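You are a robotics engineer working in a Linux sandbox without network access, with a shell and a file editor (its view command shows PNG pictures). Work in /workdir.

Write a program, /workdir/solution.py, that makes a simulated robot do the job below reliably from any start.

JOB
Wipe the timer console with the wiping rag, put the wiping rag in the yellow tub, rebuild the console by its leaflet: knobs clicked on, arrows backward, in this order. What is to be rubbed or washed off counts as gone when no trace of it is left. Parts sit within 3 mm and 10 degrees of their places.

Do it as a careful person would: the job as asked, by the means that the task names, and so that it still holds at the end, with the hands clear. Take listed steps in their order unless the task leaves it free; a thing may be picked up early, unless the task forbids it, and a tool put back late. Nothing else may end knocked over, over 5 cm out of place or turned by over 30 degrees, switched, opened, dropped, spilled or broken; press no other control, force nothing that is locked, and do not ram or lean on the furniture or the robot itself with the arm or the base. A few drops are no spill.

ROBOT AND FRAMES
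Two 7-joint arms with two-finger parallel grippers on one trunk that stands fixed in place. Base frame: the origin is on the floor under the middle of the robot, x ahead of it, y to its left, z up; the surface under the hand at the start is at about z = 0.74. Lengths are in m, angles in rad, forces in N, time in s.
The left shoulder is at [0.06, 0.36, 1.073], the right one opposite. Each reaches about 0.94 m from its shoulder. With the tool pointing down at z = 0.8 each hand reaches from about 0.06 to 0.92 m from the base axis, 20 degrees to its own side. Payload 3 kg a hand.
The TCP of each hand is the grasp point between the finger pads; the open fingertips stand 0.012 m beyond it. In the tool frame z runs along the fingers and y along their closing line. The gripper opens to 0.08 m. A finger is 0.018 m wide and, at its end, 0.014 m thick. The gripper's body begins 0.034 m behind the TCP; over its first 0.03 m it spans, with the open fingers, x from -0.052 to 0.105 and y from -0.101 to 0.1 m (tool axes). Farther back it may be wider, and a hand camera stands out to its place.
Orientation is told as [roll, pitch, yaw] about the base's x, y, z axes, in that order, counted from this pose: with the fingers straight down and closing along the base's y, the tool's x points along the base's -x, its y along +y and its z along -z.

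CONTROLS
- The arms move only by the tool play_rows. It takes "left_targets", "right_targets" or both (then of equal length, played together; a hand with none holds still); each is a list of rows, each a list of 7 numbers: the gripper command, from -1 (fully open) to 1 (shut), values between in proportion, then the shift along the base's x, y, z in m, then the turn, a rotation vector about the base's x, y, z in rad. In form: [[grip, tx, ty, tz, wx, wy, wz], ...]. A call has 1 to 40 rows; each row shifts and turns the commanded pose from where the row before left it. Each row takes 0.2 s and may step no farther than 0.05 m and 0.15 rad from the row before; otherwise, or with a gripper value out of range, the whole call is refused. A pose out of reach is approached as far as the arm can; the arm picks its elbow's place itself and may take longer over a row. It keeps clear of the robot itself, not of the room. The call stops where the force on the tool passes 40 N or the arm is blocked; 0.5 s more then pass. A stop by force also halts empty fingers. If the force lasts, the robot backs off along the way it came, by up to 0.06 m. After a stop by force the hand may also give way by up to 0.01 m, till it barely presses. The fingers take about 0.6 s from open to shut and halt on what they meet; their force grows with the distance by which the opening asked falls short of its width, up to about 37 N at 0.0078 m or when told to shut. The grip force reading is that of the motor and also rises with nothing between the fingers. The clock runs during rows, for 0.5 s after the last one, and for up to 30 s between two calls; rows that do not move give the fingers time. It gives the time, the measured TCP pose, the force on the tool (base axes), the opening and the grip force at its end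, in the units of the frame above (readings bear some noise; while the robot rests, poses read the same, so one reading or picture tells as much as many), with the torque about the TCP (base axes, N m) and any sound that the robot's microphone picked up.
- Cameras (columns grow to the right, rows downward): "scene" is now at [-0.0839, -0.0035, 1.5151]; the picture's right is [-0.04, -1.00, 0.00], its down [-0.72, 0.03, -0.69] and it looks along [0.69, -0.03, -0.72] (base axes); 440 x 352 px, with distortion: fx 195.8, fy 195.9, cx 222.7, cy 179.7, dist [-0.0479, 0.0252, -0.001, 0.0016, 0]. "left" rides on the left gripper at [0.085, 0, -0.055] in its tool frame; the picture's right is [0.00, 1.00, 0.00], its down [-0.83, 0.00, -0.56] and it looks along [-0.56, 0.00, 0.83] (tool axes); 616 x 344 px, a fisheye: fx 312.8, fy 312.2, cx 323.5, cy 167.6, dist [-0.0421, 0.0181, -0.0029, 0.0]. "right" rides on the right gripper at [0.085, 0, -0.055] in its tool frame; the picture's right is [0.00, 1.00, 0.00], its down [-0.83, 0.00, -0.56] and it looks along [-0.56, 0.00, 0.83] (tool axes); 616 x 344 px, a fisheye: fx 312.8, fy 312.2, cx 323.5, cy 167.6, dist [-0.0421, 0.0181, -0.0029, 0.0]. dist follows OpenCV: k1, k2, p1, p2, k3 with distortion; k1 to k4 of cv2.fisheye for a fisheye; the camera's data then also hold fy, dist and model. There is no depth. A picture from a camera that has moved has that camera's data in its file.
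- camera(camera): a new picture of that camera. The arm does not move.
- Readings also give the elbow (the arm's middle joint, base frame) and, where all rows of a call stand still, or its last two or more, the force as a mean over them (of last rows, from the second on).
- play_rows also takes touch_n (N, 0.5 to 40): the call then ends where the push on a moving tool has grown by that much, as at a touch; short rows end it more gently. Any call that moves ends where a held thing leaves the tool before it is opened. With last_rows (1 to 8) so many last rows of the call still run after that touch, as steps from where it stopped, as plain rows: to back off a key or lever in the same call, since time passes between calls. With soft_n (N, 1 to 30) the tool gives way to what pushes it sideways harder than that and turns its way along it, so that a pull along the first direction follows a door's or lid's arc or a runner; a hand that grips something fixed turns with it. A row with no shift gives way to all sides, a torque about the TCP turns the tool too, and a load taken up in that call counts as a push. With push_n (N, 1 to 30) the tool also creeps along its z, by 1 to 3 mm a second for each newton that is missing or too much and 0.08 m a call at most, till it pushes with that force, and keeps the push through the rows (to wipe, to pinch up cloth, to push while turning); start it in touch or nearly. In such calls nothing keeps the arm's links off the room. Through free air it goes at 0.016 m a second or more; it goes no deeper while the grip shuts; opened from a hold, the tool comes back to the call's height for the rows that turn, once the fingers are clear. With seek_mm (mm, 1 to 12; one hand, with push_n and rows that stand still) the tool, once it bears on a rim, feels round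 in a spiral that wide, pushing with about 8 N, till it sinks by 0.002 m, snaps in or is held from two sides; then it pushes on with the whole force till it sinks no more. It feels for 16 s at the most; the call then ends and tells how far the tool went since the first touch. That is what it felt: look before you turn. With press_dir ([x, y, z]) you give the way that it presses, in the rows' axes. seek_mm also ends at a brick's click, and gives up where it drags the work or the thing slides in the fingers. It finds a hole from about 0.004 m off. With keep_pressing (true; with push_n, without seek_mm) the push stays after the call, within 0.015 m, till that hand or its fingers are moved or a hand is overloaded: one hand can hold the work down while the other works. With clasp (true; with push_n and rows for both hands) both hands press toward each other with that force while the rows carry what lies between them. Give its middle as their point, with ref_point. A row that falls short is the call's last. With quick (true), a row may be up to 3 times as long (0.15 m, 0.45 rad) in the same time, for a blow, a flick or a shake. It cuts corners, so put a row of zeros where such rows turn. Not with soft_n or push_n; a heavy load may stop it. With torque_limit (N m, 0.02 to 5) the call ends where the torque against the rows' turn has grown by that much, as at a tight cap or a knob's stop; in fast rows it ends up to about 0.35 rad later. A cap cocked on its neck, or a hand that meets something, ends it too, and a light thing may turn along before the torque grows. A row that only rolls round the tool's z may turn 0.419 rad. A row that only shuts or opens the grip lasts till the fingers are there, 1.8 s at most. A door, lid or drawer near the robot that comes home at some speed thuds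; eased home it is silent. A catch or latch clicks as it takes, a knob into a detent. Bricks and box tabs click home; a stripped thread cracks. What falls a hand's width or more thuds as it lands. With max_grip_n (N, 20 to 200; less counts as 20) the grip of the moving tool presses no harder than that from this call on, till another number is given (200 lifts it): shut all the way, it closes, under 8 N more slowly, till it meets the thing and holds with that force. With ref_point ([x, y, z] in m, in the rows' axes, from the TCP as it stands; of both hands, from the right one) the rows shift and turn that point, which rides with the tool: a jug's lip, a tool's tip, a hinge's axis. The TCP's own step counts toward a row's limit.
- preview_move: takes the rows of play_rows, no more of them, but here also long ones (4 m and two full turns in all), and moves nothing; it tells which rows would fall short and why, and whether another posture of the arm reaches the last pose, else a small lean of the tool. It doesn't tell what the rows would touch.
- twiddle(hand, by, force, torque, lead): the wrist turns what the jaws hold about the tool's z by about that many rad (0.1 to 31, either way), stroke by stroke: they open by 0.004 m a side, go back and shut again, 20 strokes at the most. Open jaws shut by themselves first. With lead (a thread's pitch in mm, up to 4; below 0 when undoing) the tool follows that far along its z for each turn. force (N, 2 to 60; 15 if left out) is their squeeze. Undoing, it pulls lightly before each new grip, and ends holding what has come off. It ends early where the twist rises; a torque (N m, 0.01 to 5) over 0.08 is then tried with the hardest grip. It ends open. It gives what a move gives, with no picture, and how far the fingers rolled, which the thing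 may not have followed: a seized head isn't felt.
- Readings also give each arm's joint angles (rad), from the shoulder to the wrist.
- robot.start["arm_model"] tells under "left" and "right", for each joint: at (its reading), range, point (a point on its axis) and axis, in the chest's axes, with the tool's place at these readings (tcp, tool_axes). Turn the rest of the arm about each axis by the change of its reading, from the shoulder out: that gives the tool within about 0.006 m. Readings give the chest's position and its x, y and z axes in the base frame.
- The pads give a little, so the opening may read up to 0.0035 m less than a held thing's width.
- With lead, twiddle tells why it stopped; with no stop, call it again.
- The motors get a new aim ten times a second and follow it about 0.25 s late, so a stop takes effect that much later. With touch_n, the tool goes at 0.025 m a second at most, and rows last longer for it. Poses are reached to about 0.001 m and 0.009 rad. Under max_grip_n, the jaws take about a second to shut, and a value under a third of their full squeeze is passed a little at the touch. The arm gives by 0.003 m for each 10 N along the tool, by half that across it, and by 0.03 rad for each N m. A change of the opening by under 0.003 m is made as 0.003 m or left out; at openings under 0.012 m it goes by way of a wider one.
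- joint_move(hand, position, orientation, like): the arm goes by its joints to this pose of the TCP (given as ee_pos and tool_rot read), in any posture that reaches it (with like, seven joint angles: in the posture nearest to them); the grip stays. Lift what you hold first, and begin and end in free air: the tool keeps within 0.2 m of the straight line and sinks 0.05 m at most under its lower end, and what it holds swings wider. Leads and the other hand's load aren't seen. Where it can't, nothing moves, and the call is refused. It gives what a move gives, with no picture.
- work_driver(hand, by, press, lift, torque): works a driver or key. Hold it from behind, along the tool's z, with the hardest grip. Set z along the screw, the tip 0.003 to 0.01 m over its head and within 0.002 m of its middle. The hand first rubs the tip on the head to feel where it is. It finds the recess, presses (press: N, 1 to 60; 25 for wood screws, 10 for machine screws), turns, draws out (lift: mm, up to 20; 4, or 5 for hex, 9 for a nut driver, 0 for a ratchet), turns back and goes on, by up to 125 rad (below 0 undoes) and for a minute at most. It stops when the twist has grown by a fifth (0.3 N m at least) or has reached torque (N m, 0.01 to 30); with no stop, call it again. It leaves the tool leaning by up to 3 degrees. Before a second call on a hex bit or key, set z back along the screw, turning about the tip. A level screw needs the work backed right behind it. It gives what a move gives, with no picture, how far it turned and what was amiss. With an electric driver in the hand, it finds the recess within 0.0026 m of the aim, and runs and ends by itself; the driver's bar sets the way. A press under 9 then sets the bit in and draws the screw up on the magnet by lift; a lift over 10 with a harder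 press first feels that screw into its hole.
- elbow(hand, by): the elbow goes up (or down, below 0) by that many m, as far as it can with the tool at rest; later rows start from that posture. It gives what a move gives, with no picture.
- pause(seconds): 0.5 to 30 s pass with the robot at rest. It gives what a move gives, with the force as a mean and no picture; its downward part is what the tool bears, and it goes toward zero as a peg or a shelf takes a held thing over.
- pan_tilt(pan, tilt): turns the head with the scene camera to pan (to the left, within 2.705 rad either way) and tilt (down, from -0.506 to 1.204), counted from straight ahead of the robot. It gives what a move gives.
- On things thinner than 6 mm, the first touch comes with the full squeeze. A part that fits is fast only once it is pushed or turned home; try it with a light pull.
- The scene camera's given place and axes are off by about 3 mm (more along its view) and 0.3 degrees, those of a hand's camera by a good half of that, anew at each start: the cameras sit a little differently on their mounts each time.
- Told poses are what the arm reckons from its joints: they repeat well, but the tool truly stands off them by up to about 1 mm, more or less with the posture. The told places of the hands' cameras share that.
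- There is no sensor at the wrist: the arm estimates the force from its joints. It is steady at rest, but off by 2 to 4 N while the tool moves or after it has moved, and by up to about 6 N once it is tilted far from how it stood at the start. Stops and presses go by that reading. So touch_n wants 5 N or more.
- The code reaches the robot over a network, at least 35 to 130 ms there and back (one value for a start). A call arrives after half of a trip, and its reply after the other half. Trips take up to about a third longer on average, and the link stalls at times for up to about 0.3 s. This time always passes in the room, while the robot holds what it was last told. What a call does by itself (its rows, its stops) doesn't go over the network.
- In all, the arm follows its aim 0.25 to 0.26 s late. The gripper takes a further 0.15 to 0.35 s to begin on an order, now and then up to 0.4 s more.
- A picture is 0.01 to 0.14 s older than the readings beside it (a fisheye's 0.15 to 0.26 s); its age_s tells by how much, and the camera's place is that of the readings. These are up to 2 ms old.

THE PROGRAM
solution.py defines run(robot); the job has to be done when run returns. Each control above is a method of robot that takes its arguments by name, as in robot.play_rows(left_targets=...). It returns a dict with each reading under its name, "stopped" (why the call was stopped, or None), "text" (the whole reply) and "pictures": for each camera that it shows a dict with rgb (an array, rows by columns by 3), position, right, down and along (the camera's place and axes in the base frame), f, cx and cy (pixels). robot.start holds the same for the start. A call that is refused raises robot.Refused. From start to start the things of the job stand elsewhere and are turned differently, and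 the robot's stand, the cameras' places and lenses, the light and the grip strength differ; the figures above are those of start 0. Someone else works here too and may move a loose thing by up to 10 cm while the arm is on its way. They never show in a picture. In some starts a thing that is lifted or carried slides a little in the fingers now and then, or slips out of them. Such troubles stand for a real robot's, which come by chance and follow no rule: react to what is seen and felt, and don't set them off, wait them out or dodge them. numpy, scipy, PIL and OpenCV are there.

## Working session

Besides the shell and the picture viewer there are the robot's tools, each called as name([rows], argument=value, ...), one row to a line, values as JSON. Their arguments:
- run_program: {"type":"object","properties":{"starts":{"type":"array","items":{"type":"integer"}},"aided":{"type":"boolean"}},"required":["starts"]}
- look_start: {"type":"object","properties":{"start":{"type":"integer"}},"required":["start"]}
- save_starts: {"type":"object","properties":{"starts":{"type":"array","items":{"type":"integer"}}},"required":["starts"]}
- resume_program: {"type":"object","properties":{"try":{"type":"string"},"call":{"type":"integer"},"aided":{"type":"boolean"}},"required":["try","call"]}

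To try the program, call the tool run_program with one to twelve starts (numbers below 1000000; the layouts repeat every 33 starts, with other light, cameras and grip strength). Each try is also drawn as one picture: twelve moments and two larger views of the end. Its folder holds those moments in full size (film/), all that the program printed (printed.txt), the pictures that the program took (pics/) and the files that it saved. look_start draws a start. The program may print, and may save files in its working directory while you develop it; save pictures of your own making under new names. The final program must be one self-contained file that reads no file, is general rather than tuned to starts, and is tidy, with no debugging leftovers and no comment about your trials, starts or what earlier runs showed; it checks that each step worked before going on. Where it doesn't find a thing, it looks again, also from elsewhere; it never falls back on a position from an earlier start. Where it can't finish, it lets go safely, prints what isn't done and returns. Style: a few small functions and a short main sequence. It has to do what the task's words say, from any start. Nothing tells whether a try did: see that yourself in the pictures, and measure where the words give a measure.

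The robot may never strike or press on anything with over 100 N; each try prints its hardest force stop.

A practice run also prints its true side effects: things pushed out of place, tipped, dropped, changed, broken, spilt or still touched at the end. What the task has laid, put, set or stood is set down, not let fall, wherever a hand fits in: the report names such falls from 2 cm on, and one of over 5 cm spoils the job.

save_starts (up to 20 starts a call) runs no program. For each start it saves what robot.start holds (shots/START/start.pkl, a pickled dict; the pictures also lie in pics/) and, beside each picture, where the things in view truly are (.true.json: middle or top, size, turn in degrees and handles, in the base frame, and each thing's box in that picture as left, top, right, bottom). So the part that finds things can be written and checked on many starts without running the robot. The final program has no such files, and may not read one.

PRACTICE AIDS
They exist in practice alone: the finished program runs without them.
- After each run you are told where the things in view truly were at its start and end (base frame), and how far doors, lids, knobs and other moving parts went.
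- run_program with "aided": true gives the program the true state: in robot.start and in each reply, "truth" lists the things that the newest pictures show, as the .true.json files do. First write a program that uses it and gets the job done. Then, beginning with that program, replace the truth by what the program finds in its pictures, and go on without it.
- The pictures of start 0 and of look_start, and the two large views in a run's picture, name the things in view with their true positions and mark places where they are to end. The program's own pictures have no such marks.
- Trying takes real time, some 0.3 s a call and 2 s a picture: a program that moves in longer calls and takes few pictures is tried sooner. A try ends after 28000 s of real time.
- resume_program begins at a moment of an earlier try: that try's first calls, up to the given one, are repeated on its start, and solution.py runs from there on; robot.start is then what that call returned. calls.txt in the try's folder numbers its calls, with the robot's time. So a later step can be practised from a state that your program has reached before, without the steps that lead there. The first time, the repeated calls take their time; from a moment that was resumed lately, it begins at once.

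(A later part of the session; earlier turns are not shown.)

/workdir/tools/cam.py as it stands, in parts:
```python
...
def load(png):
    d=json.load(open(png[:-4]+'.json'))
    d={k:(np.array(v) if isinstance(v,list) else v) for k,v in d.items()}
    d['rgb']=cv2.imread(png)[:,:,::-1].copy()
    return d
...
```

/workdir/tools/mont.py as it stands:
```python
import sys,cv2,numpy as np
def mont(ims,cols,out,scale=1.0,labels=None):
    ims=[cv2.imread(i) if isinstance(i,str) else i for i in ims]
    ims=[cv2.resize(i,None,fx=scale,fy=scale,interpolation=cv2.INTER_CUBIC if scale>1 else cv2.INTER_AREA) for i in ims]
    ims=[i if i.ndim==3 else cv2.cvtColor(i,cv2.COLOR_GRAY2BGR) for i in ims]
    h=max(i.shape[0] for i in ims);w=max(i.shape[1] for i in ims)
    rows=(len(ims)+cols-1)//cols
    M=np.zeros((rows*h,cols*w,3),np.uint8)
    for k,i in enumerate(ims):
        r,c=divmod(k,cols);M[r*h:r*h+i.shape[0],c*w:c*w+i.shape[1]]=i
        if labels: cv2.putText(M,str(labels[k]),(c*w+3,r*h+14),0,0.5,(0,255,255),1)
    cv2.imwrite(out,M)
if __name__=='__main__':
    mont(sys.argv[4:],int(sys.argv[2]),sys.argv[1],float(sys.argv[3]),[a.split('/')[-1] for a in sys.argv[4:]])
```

run_program(starts=[66,38,50,54,58,62,64,39], aided=true)

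```text
start 66: the program ran to its end; ended at 32 s after 29 calls; force stops 0; side effects: none; picture: runs/012_start66/film.png
truly, at the start (base frame, m): wiping rag middle [0.62, 0.322, 0.756], its own corners [[0.69, 0.297, 0.742], [0.693, 0.375, 0.755], [0.551, 0.344, 0.741], [0.644, 0.332, 0.76]], 23% lying open; timer console middle [0.59, -0.3, 0.785], turned -90.0 degrees; rag tub top [0.599, 0.134, 0.744], turned -97.0 degrees; blue dial middle [0.639, -0.019, 0.756], turned 10.0 degrees; green dial middle [0.701, -0.161, 0.756], turned 26.0 degrees; red dial middle [0.747, -0.299, 0.756], turned 89.0 degrees; timer knob middle [0.809, -0.209, 0.751], turned -178.0 degrees; timer knob middle [0.786, -0.428, 0.758], turned 9.0 degrees; timer knob middle [0.686, -0.55, 0.763], turned 41.0 degrees; console parts board middle [0.645, -0.3, 0.753], turned -90.0 degrees; yellow tub middle [0.599, 0.134, 0.767], turned -97.0 degrees; yellow t-shirt middle [0.826, 0.156, 0.775], its own corners (two of the hem, then the upper outer ends) [[0.921, 0.17, 0.742], [0.835, 0.19, 0.742], [0.749, 0.223, 0.741], [0.865, 0.069, 0.741]], the middle of its top edge [0.74, 0.106, 0.749], 22% lying open; console leaflet middle [0.926, -0.294, 0.873], turned -92.0 degrees
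truly, at the end (base frame, m): wiping rag middle [0.62, 0.322, 0.756], its own corners [[0.69, 0.297, 0.742], [0.693, 0.375, 0.755], [0.551, 0.344, 0.741], [0.644, 0.332, 0.76]], 23% lying open; timer console middle [0.59, -0.3, 0.785], turned -90.0 degrees; rag tub top [0.599, 0.134, 0.744], turned -97.0 degrees; blue dial middle [0.639, -0.019, 0.756], turned 10.0 degrees; green dial middle [0.701, -0.161, 0.756], turned 26.0 degrees; red dial middle [0.747, -0.299, 0.756], turned 89.0 degrees; timer knob middle [0.809, -0.209, 0.751], turned -178.0 degrees; timer knob middle [0.786, -0.428, 0.758], turned 9.0 degrees; timer knob middle [0.728, -0.49, 0.763], turned 41.0 degrees; yellow tub middle [0.599, 0.134, 0.767], turned -97.0 degrees; yellow t-shirt middle [0.826, 0.156, 0.775], its own corners (two of the hem, then the upper outer ends) [[0.921, 0.17, 0.742], [0.835, 0.19, 0.742], [0.749, 0.223, 0.741], [0.865, 0.069, 0.741]], the middle of its top edge [0.74, 0.106, 0.749], 22% lying open; console parts board middle [0.645, -0.3, 0.753], turned -90.0 degrees; door middle [0.15, 0.772, 0.999], turned to 0.0 degrees (shut 0.0, open 100.0); console leaflet middle [0.926, -0.294, 0.873], turned -92.0 degrees
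truly, parts that move: door turns from 0 (shut) to 100 (open) degrees: 0 at the start, 0 to 0 on the way, 0 at the end

start 38: the program ran to its end; ended at 31 s after 29 calls; force stops 0; side effects: none; picture: runs/012_start38/film.png
truly, at the start (base frame, m): wiping rag middle [0.62, 0.422, 0.756], its own corners [[0.69, 0.397, 0.742], [0.693, 0.475, 0.755], [0.551, 0.444, 0.741], [0.644, 0.432, 0.76]], 23% lying open; timer console middle [0.59, -0.2, 0.785], turned -90.0 degrees; rag tub top [0.598, 0.224, 0.744], turned -92.0 degrees; blue dial middle [0.723, -0.05, 0.756], turned -55.0 degrees; green dial middle [0.673, 0.076, 0.756], turned 178.0 degrees; red dial middle [0.763, 0.056, 0.756], turned 37.0 degrees; timer knob middle [0.786, -0.173, 0.758], turned -173.0 degrees; timer knob middle [0.706, -0.367, 0.763], turned -170.0 degrees; timer knob middle [0.786, -0.491, 0.758], turned -103.0 degrees; yellow tub middle [0.598, 0.224, 0.767], turned -92.0 degrees; console parts board middle [0.645, -0.2, 0.753], turned -90.0 degrees; console leaflet middle [0.92, -0.2, 0.873], turned -90.0 degrees
truly, at the end (base frame, m): wiping rag middle [0.62, 0.422, 0.756], its own corners [[0.69, 0.397, 0.742], [0.693, 0.475, 0.755], [0.551, 0.444, 0.741], [0.644, 0.432, 0.76]], 23% lying open; timer console middle [0.59, -0.2, 0.785], turned -90.0 degrees; rag tub top [0.598, 0.224, 0.744], turned -92.0 degrees; blue dial middle [0.723, -0.05, 0.756], turned -55.0 degrees; green dial middle [0.673, 0.076, 0.756], turned 178.0 degrees; red dial middle [0.763, 0.056, 0.756], turned 37.0 degrees; timer knob middle [0.786, -0.173, 0.758], turned -173.0 degrees; timer knob middle [0.706, -0.367, 0.763], turned -170.0 degrees; timer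 knob middle [0.786, -0.491, 0.758], turned -103.0 degrees; yellow tub middle [0.598, 0.224, 0.767], turned -92.0 degrees; yellow t-shirt middle [0.826, 0.256, 0.775], its own corners (two of the hem, then the upper outer ends) [[0.921, 0.27, 0.742], [0.835, 0.29, 0.742], [0.749, 0.323, 0.741], [0.865, 0.169, 0.741]], the middle of its top edge [0.74, 0.206, 0.749], 22% lying open; console parts board middle [0.645, -0.2, 0.753], turned -90.0 degrees; console leaflet middle [0.92, -0.2, 0.873], turned -90.0 degrees; door middle [0.15, 0.872, 0.999], turned to 0.0 degrees (shut 0.0, open 100.0)
truly, parts that move: door turns from 0 (shut) to 100 (open) degrees: 0 at the start, 0 to 0 on the way, 0 at the end

start 50: the program ran to its end; ended at 36 s after 29 calls; force stops 0; side effects: none; picture: runs/012_start50/film.png
truly, at the start (base frame, m): wiping rag middle [0.62, 0.422, 0.756], its own corners [[0.69, 0.397, 0.742], [0.693, 0.475, 0.755], [0.551, 0.444, 0.741], [0.644, 0.432, 0.76]], 23% lying open; timer console middle [0.52, -0.186, 0.785], turned 114.0 degrees; rag tub top [0.597, 0.228, 0.744], turned -81.0 degrees; blue dial middle [0.731, -0.067, 0.756], turned 2.0 degrees; green dial middle [0.768, 0.093, 0.756], turned 131.0 degrees; red dial middle [0.755, -0.208, 0.756], turned -21.0 degrees; timer knob middle [0.703, -0.126, 0.763], turned 175.0 degrees; timer knob middle [0.747, -0.293, 0.763], turned -8.0 degrees; timer knob middle [0.786, -0.446, 0.758], turned -28.0 degrees; console parts board middle [0.645, -0.2, 0.753], turned -90.0 degrees; door middle [0.15, 0.872, 0.999], turned to 0.0 degrees (shut 0.0, open 100.0)
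truly, at the end (base frame, m): wiping rag middle [0.62, 0.422, 0.756], its own corners [[0.69, 0.397, 0.742], [0.693, 0.475, 0.755], [0.551, 0.444, 0.741], [0.644, 0.432, 0.76]], 23% lying open; timer console middle [0.52, -0.186, 0.785], turned 114.0 degrees; rag tub top [0.597, 0.228, 0.744], turned -81.0 degrees; blue dial middle [0.731, -0.067, 0.756], turned 2.0 degrees; green dial middle [0.768, 0.093, 0.756], turned 131.0 degrees; red dial middle [0.755, -0.208, 0.756], turned -21.0 degrees; timer knob middle [0.703, -0.126, 0.763], turned 175.0 degrees; timer knob middle [0.747, -0.293, 0.763], turned -8.0 degrees; timer knob middle [0.837, -0.469, 0.751], turned -19.0 degrees; yellow t-shirt middle [0.826, 0.256, 0.775], its own corners (two of the hem, then the upper outer ends) [[0.921, 0.27, 0.742], [0.835, 0.29, 0.742], [0.749, 0.323, 0.741], [0.865, 0.169, 0.741]], the middle of its top edge [0.74, 0.206, 0.749], 22% lying open; yellow tub middle [0.597, 0.228, 0.767], turned -81.0 degrees; console parts board middle [0.645, -0.2, 0.753], turned -90.0 degrees; console leaflet middle [0.923, -0.205, 0.873], turned -91.0 degrees; door middle [0.15, 0.872, 0.999], turned to 0.0 degrees (shut 0.0, open 100.0)
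truly, parts that move: door turns from 0 (shut) to 100 (open) degrees: 0 at the start, 0 to 0 on the way, 0 at the end

start 54: the program ran to its end; ended at 34 s after 29 calls; force stops 0; side effects: none; picture: runs/012_start54/film.png
truly, at the start (base frame, m): wiping rag middle [0.62, 0.522, 0.756], its own corners [[0.69, 0.497, 0.742], [0.693, 0.575, 0.755], [0.551, 0.544, 0.741], [0.644, 0.532, 0.76]], 23% lying open; timer console middle [0.497, -0.083, 0.784], turned 124.0 degrees; rag tub top [0.589, 0.325, 0.744], turned -74.0 degrees; blue dial middle [0.78, 0.057, 0.755], turned 11.0 degrees; green dial middle [0.782, 0.203, 0.753], turned -144.0 degrees; red dial middle [0.726, -0.143, 0.756], turned -173.0 degrees; timer knob middle [0.752, -0.057, 0.763], turned 54.0 degrees; timer knob middle [0.74, -0.275, 0.763], turned -10.0 degrees; timer knob middle [0.79, -0.33, 0.757], turned -48.0 degrees; teal t-shirt middle [0.739, -0.508, 0.769], its own corners (two of the hem, then the upper outer ends) [[0.794, -0.492, 0.741], [0.781, -0.555, 0.741], [0.747, -0.608, 0.742], [0.694, -0.492, 0.741]], the middle of its top edge [0.744, -0.562, 0.767], 21% lying open; yellow tub middle [0.589, 0.325, 0.767], turned -74.0 degrees; console parts board middle [0.645, -0.1, 0.753], turned -90.0 degrees; yellow t-shirt middle [0.826, 0.356, 0.775], its own corners (two of the hem, then the upper outer ends) [[0.921, 0.37, 0.742], [0.835, 0.39, 0.742], [0.749, 0.423, 0.741], [0.865, 0.269, 0.741]], the middle of its top edge [0.74, 0.306, 0.749], 22% lying open
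truly, at the end (base frame, m): wiping rag middle [0.62, 0.522, 0.756], its own corners [[0.69, 0.497, 0.742], [0.693, 0.575, 0.755], [0.551, 0.544, 0.741], [0.644, 0.532, 0.76]], 23% lying open; timer console middle [0.497, -0.083, 0.784], turned 124.0 degrees; rag tub top [0.589, 0.325, 0.744], turned -74.0 degrees; blue dial middle [0.78, 0.057, 0.755], turned 11.0 degrees; green dial middle [0.782, 0.203, 0.753], turned -144.0 degrees; red dial middle [0.726, -0.143, 0.756], turned -173.0 degrees; timer knob middle [0.752, -0.057, 0.763], turned 54.0 degrees; timer knob middle [0.74, -0.275, 0.763], turned -10.0 degrees; timer knob middle [0.79, -0.33, 0.757], turned -48.0 degrees; yellow t-shirt middle [0.826, 0.356, 0.775], its own corners (two of the hem, then the upper outer ends) [[0.921, 0.37, 0.742], [0.835, 0.39, 0.742], [0.749, 0.423, 0.741], [0.865, 0.269, 0.741]], the middle of its top edge [0.74, 0.306, 0.749], 22% lying open; yellow tub middle [0.589, 0.325, 0.767], turned -74.0 degrees; console parts board middle [0.645, -0.1, 0.753], turned -90.0 degrees; console leaflet middle [0.934, -0.12, 0.873], turned -91.0 degrees

start 58: the program ran to its end; ended at 35 s after 29 calls; force stops 0; side effects: none; picture: runs/012_start58/film.png
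truly, at the start (base frame, m): wiping rag middle [0.72, 0.322, 0.756], its own corners [[0.79, 0.297, 0.742], [0.793, 0.375, 0.755], [0.651, 0.344, 0.741], [0.744, 0.332, 0.76]], 23% lying open; timer console middle [0.69, -0.3, 0.785], turned -90.0 degrees; rag tub top [0.68, 0.126, 0.744], turned -77.0 degrees; blue dial middle [0.823, -0.15, 0.756], turned -55.0 degrees; green dial middle [0.871, -0.016, 0.756], turned 16.0 degrees; red dial middle [0.865, -0.374, 0.756], turned 119.0 degrees; timer knob middle [0.791, -0.268, 0.763], turned 122.0 degrees; timer knob middle [0.822, -0.481, 0.763], turned -150.0 degrees; timer knob middle [0.804, -0.567, 0.763], turned 53.0 degrees; console parts board middle [0.745, -0.3, 0.753], turned -90.0 degrees; yellow tub middle [0.68, 0.126, 0.767], turned -77.0 degrees
truly, at the end (base frame, m): wiping rag middle [0.72, 0.322, 0.756], its own corners [[0.79, 0.297, 0.742], [0.793, 0.375, 0.755], [0.651, 0.344, 0.741], [0.744, 0.332, 0.76]], 23% lying open; timer console middle [0.69, -0.3, 0.785], turned -90.0 degrees; rag tub top [0.68, 0.126, 0.744], turned -77.0 degrees; blue dial middle [0.823, -0.15, 0.756], turned -55.0 degrees; green dial middle [0.871, -0.016, 0.756], turned 16.0 degrees; red dial middle [0.865, -0.374, 0.756], turned 119.0 degrees; timer knob middle [0.791, -0.268, 0.763], turned 122.0 degrees; timer knob middle [0.822, -0.481, 0.763], turned -150.0 degrees; timer knob middle [0.804, -0.567, 0.763], turned 53.0 degrees; yellow t-shirt middle [0.926, 0.156, 0.775], its own corners (two of the hem, then the upper outer ends) [[1.021, 0.17, 0.742], [0.935, 0.19, 0.742], [0.849, 0.223, 0.741], [0.965, 0.069, 0.741]], the middle of its top edge [0.84, 0.106, 0.749], 22% lying open; yellow tub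 middle [0.68, 0.126, 0.767], turned -77.0 degrees; console parts board middle [0.745, -0.3, 0.753], turned -90.0 degrees; door middle [0.25, 0.772, 0.999], turned to 0.0 degrees (shut 0.0, open 100.0); console leaflet middle [1.026, -0.305, 0.873], turned -89.0 degrees
truly, parts that move: door turns from 0 (shut) to 100 (open) degrees: 0 at the start, 0 to 0 on the way, 0 at the end

start 62: the program ran to its end; ended at 32 s after 29 calls; force stops 0; side effects: none; picture: runs/012_start62/film.png
truly, at the start (base frame, m): wiping rag middle [0.67, 0.422, 0.756], its own corners [[0.74, 0.397, 0.742], [0.743, 0.475, 0.755], [0.601, 0.444, 0.741], [0.694, 0.432, 0.76]], 23% lying open; timer console middle [0.64, -0.2, 0.785], turned -90.0 degrees; rag tub top [0.624, 0.21, 0.744], turned -95.0 degrees; blue dial middle [0.832, -0.08, 0.754], turned -5.0 degrees; green dial middle [0.805, 0.064, 0.756], turned 110.0 degrees; red dial middle [0.772, -0.246, 0.756], turned -24.0 degrees; timer knob middle [0.851, -0.148, 0.756], turned -83.0 degrees; timer knob middle [0.852, -0.445, 0.751], turned 165.0 degrees; timer knob middle [0.788, -0.51, 0.758], turned -76.0 degrees; yellow tub middle [0.624, 0.21, 0.767], turned -95.0 degrees; yellow t-shirt middle [0.876, 0.256, 0.775], its own corners (two of the hem, then the upper outer ends) [[0.971, 0.27, 0.742], [0.885, 0.29, 0.742], [0.799, 0.323, 0.741], [0.915, 0.169, 0.741]], the middle of its top edge [0.79, 0.206, 0.749], 22% lying open; console parts board middle [0.695, -0.2, 0.753], turned -90.0 degrees
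truly, at the end (base frame, m): wiping rag middle [0.67, 0.422, 0.756], its own corners [[0.74, 0.397, 0.742], [0.743, 0.475, 0.755], [0.601, 0.444, 0.741], [0.694, 0.432, 0.76]], 23% lying open; timer console middle [0.64, -0.2, 0.785], turned -90.0 degrees; rag tub top [0.624, 0.21, 0.744], turned -95.0 degrees; blue dial middle [0.832, -0.08, 0.754], turned -5.0 degrees; green dial middle [0.805, 0.064, 0.756], turned 110.0 degrees; red dial middle [0.772, -0.246, 0.756], turned -24.0 degrees; timer knob middle [0.851, -0.148, 0.756], turned -83.0 degrees; timer knob middle [0.852, -0.445, 0.751], turned 165.0 degrees; timer knob middle [0.788, -0.51, 0.758], turned -76.0 degrees; yellow tub middle [0.624, 0.21, 0.767], turned -95.0 degrees; yellow t-shirt middle [0.876, 0.256, 0.775], its own corners (two of the hem, then the upper outer ends) [[0.971, 0.27, 0.742], [0.885, 0.29, 0.742], [0.799, 0.323, 0.741], [0.915, 0.169, 0.741]], the middle of its top edge [0.79, 0.206, 0.749], 22% lying open; console parts board middle [0.695, -0.2, 0.753], turned -90.0 degrees; console leaflet middle [0.97, -0.2, 0.873], turned -90.0 degrees; door middle [0.2, 0.872, 0.999], turned to 0.0 degrees (shut 0.0, open 100.0)
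truly, parts that move: door turns from 0 (shut) to 100 (open) degrees: 0 at the start, 0 to 0 on the way, 0 at the end

start 64: the program ran to its end; ended at 33 s after 29 calls; force stops 0; side effects: none; picture: runs/012_start64/film.png
truly, at the start (base frame, m): wiping rag middle [0.72, 0.372, 0.756], its own corners [[0.79, 0.347, 0.742], [0.793, 0.425, 0.755], [0.651, 0.394, 0.741], [0.744, 0.382, 0.76]], 23% lying open; timer console middle [0.69, -0.25, 0.785], turned -90.0 degrees; rag tub top [0.686, 0.165, 0.744], turned -83.0 degrees; blue dial middle [0.832, -0.156, 0.756], turned 95.0 degrees; green dial middle [0.862, 0.007, 0.756], turned -65.0 degrees; red dial middle [0.863, -0.365, 0.756], turned -28.0 degrees; timer knob middle [0.893, -0.224, 0.751], turned 84.0 degrees; timer knob middle [0.831, -0.46, 0.763], turned 47.0 degrees; timer knob middle [0.753, -0.545, 0.763], turned 140.0 degrees; yellow tub middle [0.686, 0.165, 0.767], turned -83.0 degrees; console parts board middle [0.745, -0.25, 0.753], turned -90.0 degrees; yellow t-shirt middle [0.926, 0.206, 0.775], its own corners (two of the hem, then the upper outer ends) [[1.021, 0.22, 0.742], [0.935, 0.24, 0.742], [0.849, 0.273, 0.741], [0.965, 0.119, 0.741]], the middle of its top edge [0.84, 0.156, 0.749], 22% lying open
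truly, at the end (base frame, m): wiping rag middle [0.72, 0.372, 0.756], its own corners [[0.79, 0.347, 0.742], [0.793, 0.425, 0.755], [0.651, 0.394, 0.741], [0.744, 0.382, 0.76]], 23% lying open; timer console middle [0.69, -0.25, 0.785], turned -90.0 degrees; rag tub top [0.686, 0.165, 0.744], turned -83.0 degrees; blue dial middle [0.832, -0.156, 0.756], turned 95.0 degrees; green dial middle [0.862, 0.007, 0.756], turned -65.0 degrees; red dial middle [0.863, -0.365, 0.756], turned -28.0 degrees; timer knob middle [0.893, -0.224, 0.751], turned 84.0 degrees; timer knob middle [0.831, -0.46, 0.763], turned 47.0 degrees; timer knob middle [0.753, -0.545, 0.763], turned 140.0 degrees; yellow tub middle [0.686, 0.165, 0.767], turned -83.0 degrees; yellow t-shirt middle [0.926, 0.206, 0.775], its own corners (two of the hem, then the upper outer ends) [[1.021, 0.22, 0.742], [0.935, 0.24, 0.742], [0.849, 0.273, 0.741], [0.965, 0.119, 0.741]], the middle of its top edge [0.84, 0.156, 0.749], 22% lying open; console parts board middle [0.745, -0.25, 0.753], turned -90.0 degrees; console leaflet middle [1.02, -0.25, 0.873], turned -90.0 degrees; door middle [0.25, 0.822, 0.999], turned to 0.0 degrees (shut 0.0, open 100.0)
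truly, parts that move: door turns from 0 (shut) to 100 (open) degrees: 0 at the start, 0 to 0 on the way, 0 at the end

start 39: the program ran to its end; ended at 34 s after 29 calls; force stops 0; side effects: none; picture: runs/012_start39/film.png
truly, at the start (base frame, m): wiping rag middle [0.62, 0.422, 0.756], its own corners [[0.69, 0.397, 0.742], [0.693, 0.475, 0.755], [0.551, 0.444, 0.741], [0.644, 0.431, 0.76]], 23% lying open; timer console middle [0.59, -0.2, 0.785], turned -90.0 degrees; rag tub top [0.591, 0.21, 0.744], turned -94.0 degrees; blue dial middle [0.706, -0.117, 0.756], turned -115.0 degrees; green dial middle [0.763, -0.015, 0.756], turned -70.0 degrees; red dial middle [0.723, -0.219, 0.756], turned 20.0 degrees; timer knob middle [0.786, -0.13, 0.758], turned 37.0 degrees; timer knob middle [0.785, -0.381, 0.758], turned 77.0 degrees; timer knob middle [0.753, -0.494, 0.763], turned 87.0 degrees; yellow tub middle [0.591, 0.21, 0.767], turned -94.0 degrees; console parts board middle [0.645, -0.2, 0.753], turned -90.0 degrees; yellow t-shirt middle [0.826, 0.256, 0.775], its own corners (two of the hem, then the upper outer ends) [[0.922, 0.27, 0.742], [0.835, 0.29, 0.742], [0.75, 0.323, 0.741], [0.865, 0.169, 0.741]], the middle of its top edge [0.74, 0.206, 0.749], 22% lying open
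truly, at the end (base frame, m): wiping rag middle [0.62, 0.422, 0.756], its own corners [[0.69, 0.397, 0.742], [0.693, 0.475, 0.755], [0.551, 0.444, 0.741], [0.644, 0.431, 0.76]], 23% lying open; timer console middle [0.59, -0.2, 0.785], turned -90.0 degrees; rag tub top [0.591, 0.21, 0.744], turned -94.0 degrees; blue dial middle [0.706, -0.117, 0.756], turned -115.0 degrees; green dial middle [0.763, -0.015, 0.756], turned -70.0 degrees; red dial middle [0.723, -0.219, 0.756], turned 20.0 degrees; timer knob middle [0.786, -0.13, 0.758], turned 37.0 degrees; timer knob middle [0.785, -0.381, 0.758], turned 77.0 degrees; timer knob middle [0.753, -0.494, 0.763], turned 87.0 degrees; console parts board middle [0.645, -0.2, 0.753], turned -90.0 degrees; yellow tub middle [0.591, 0.21, 0.767], turned -94.0 degrees; yellow t-shirt middle [0.826, 0.256, 0.775], its own corners (two of the hem, then the upper outer ends) [[0.922, 0.27, 0.742], [0.835, 0.29, 0.742], [0.75, 0.323, 0.741], [0.865, 0.169, 0.741]], the middle of its top edge [0.74, 0.206, 0.749], 22% lying open; console leaflet middle [0.923, -0.201, 0.873], turned -89.0 degrees; door middle [0.151, 0.872, 0.999], turned to 0.0 degrees (shut 0.0, open 100.0)
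truly, parts that move: door turns from 0 (shut) to 100 (open) degrees: 0 at the start, 0 to 0 on the way, 0 at the end
```

```bash
cd /workdir; cat runs/012_*/printed.txt; python3 - <<'E'
import sys,pickle,glob; sys.path.insert(0,'/workdir/tools')
from mont import *
ims=[];lab=[]
for d in sorted(glob.glob('/workdir/runs/012_*')):
    V=pickle.load(open(d+'/views.pkl','rb'))['views']
    for i,v in enumerate(V):
        if v['tag']!='survey' and 'knob' in v['tag'][0]:
            ims.append(v['pic']['rgb'][88:248,244:404,::-1][::-1,::-1].copy()); lab.append(d[-2:]+'.'+str(i))
mont(ims,12,'/workdir/v/p.png',1,lab)
ims=[];lab=[]
for d in sorted(glob.glob('/workdir/runs/012_*')):
    V=pickle.load(open(d+'/views.pkl','rb'))['views']
    for i in (0,2,3): ims.append(V[i]['pic']['rgb'][::-1,::-1,::-1].copy()); lab.append(d[-2:]+'.'+str(i))
mont(ims,4,'/workdir/v/q.png',0.75,lab)
E
```

```text
(no output)
```

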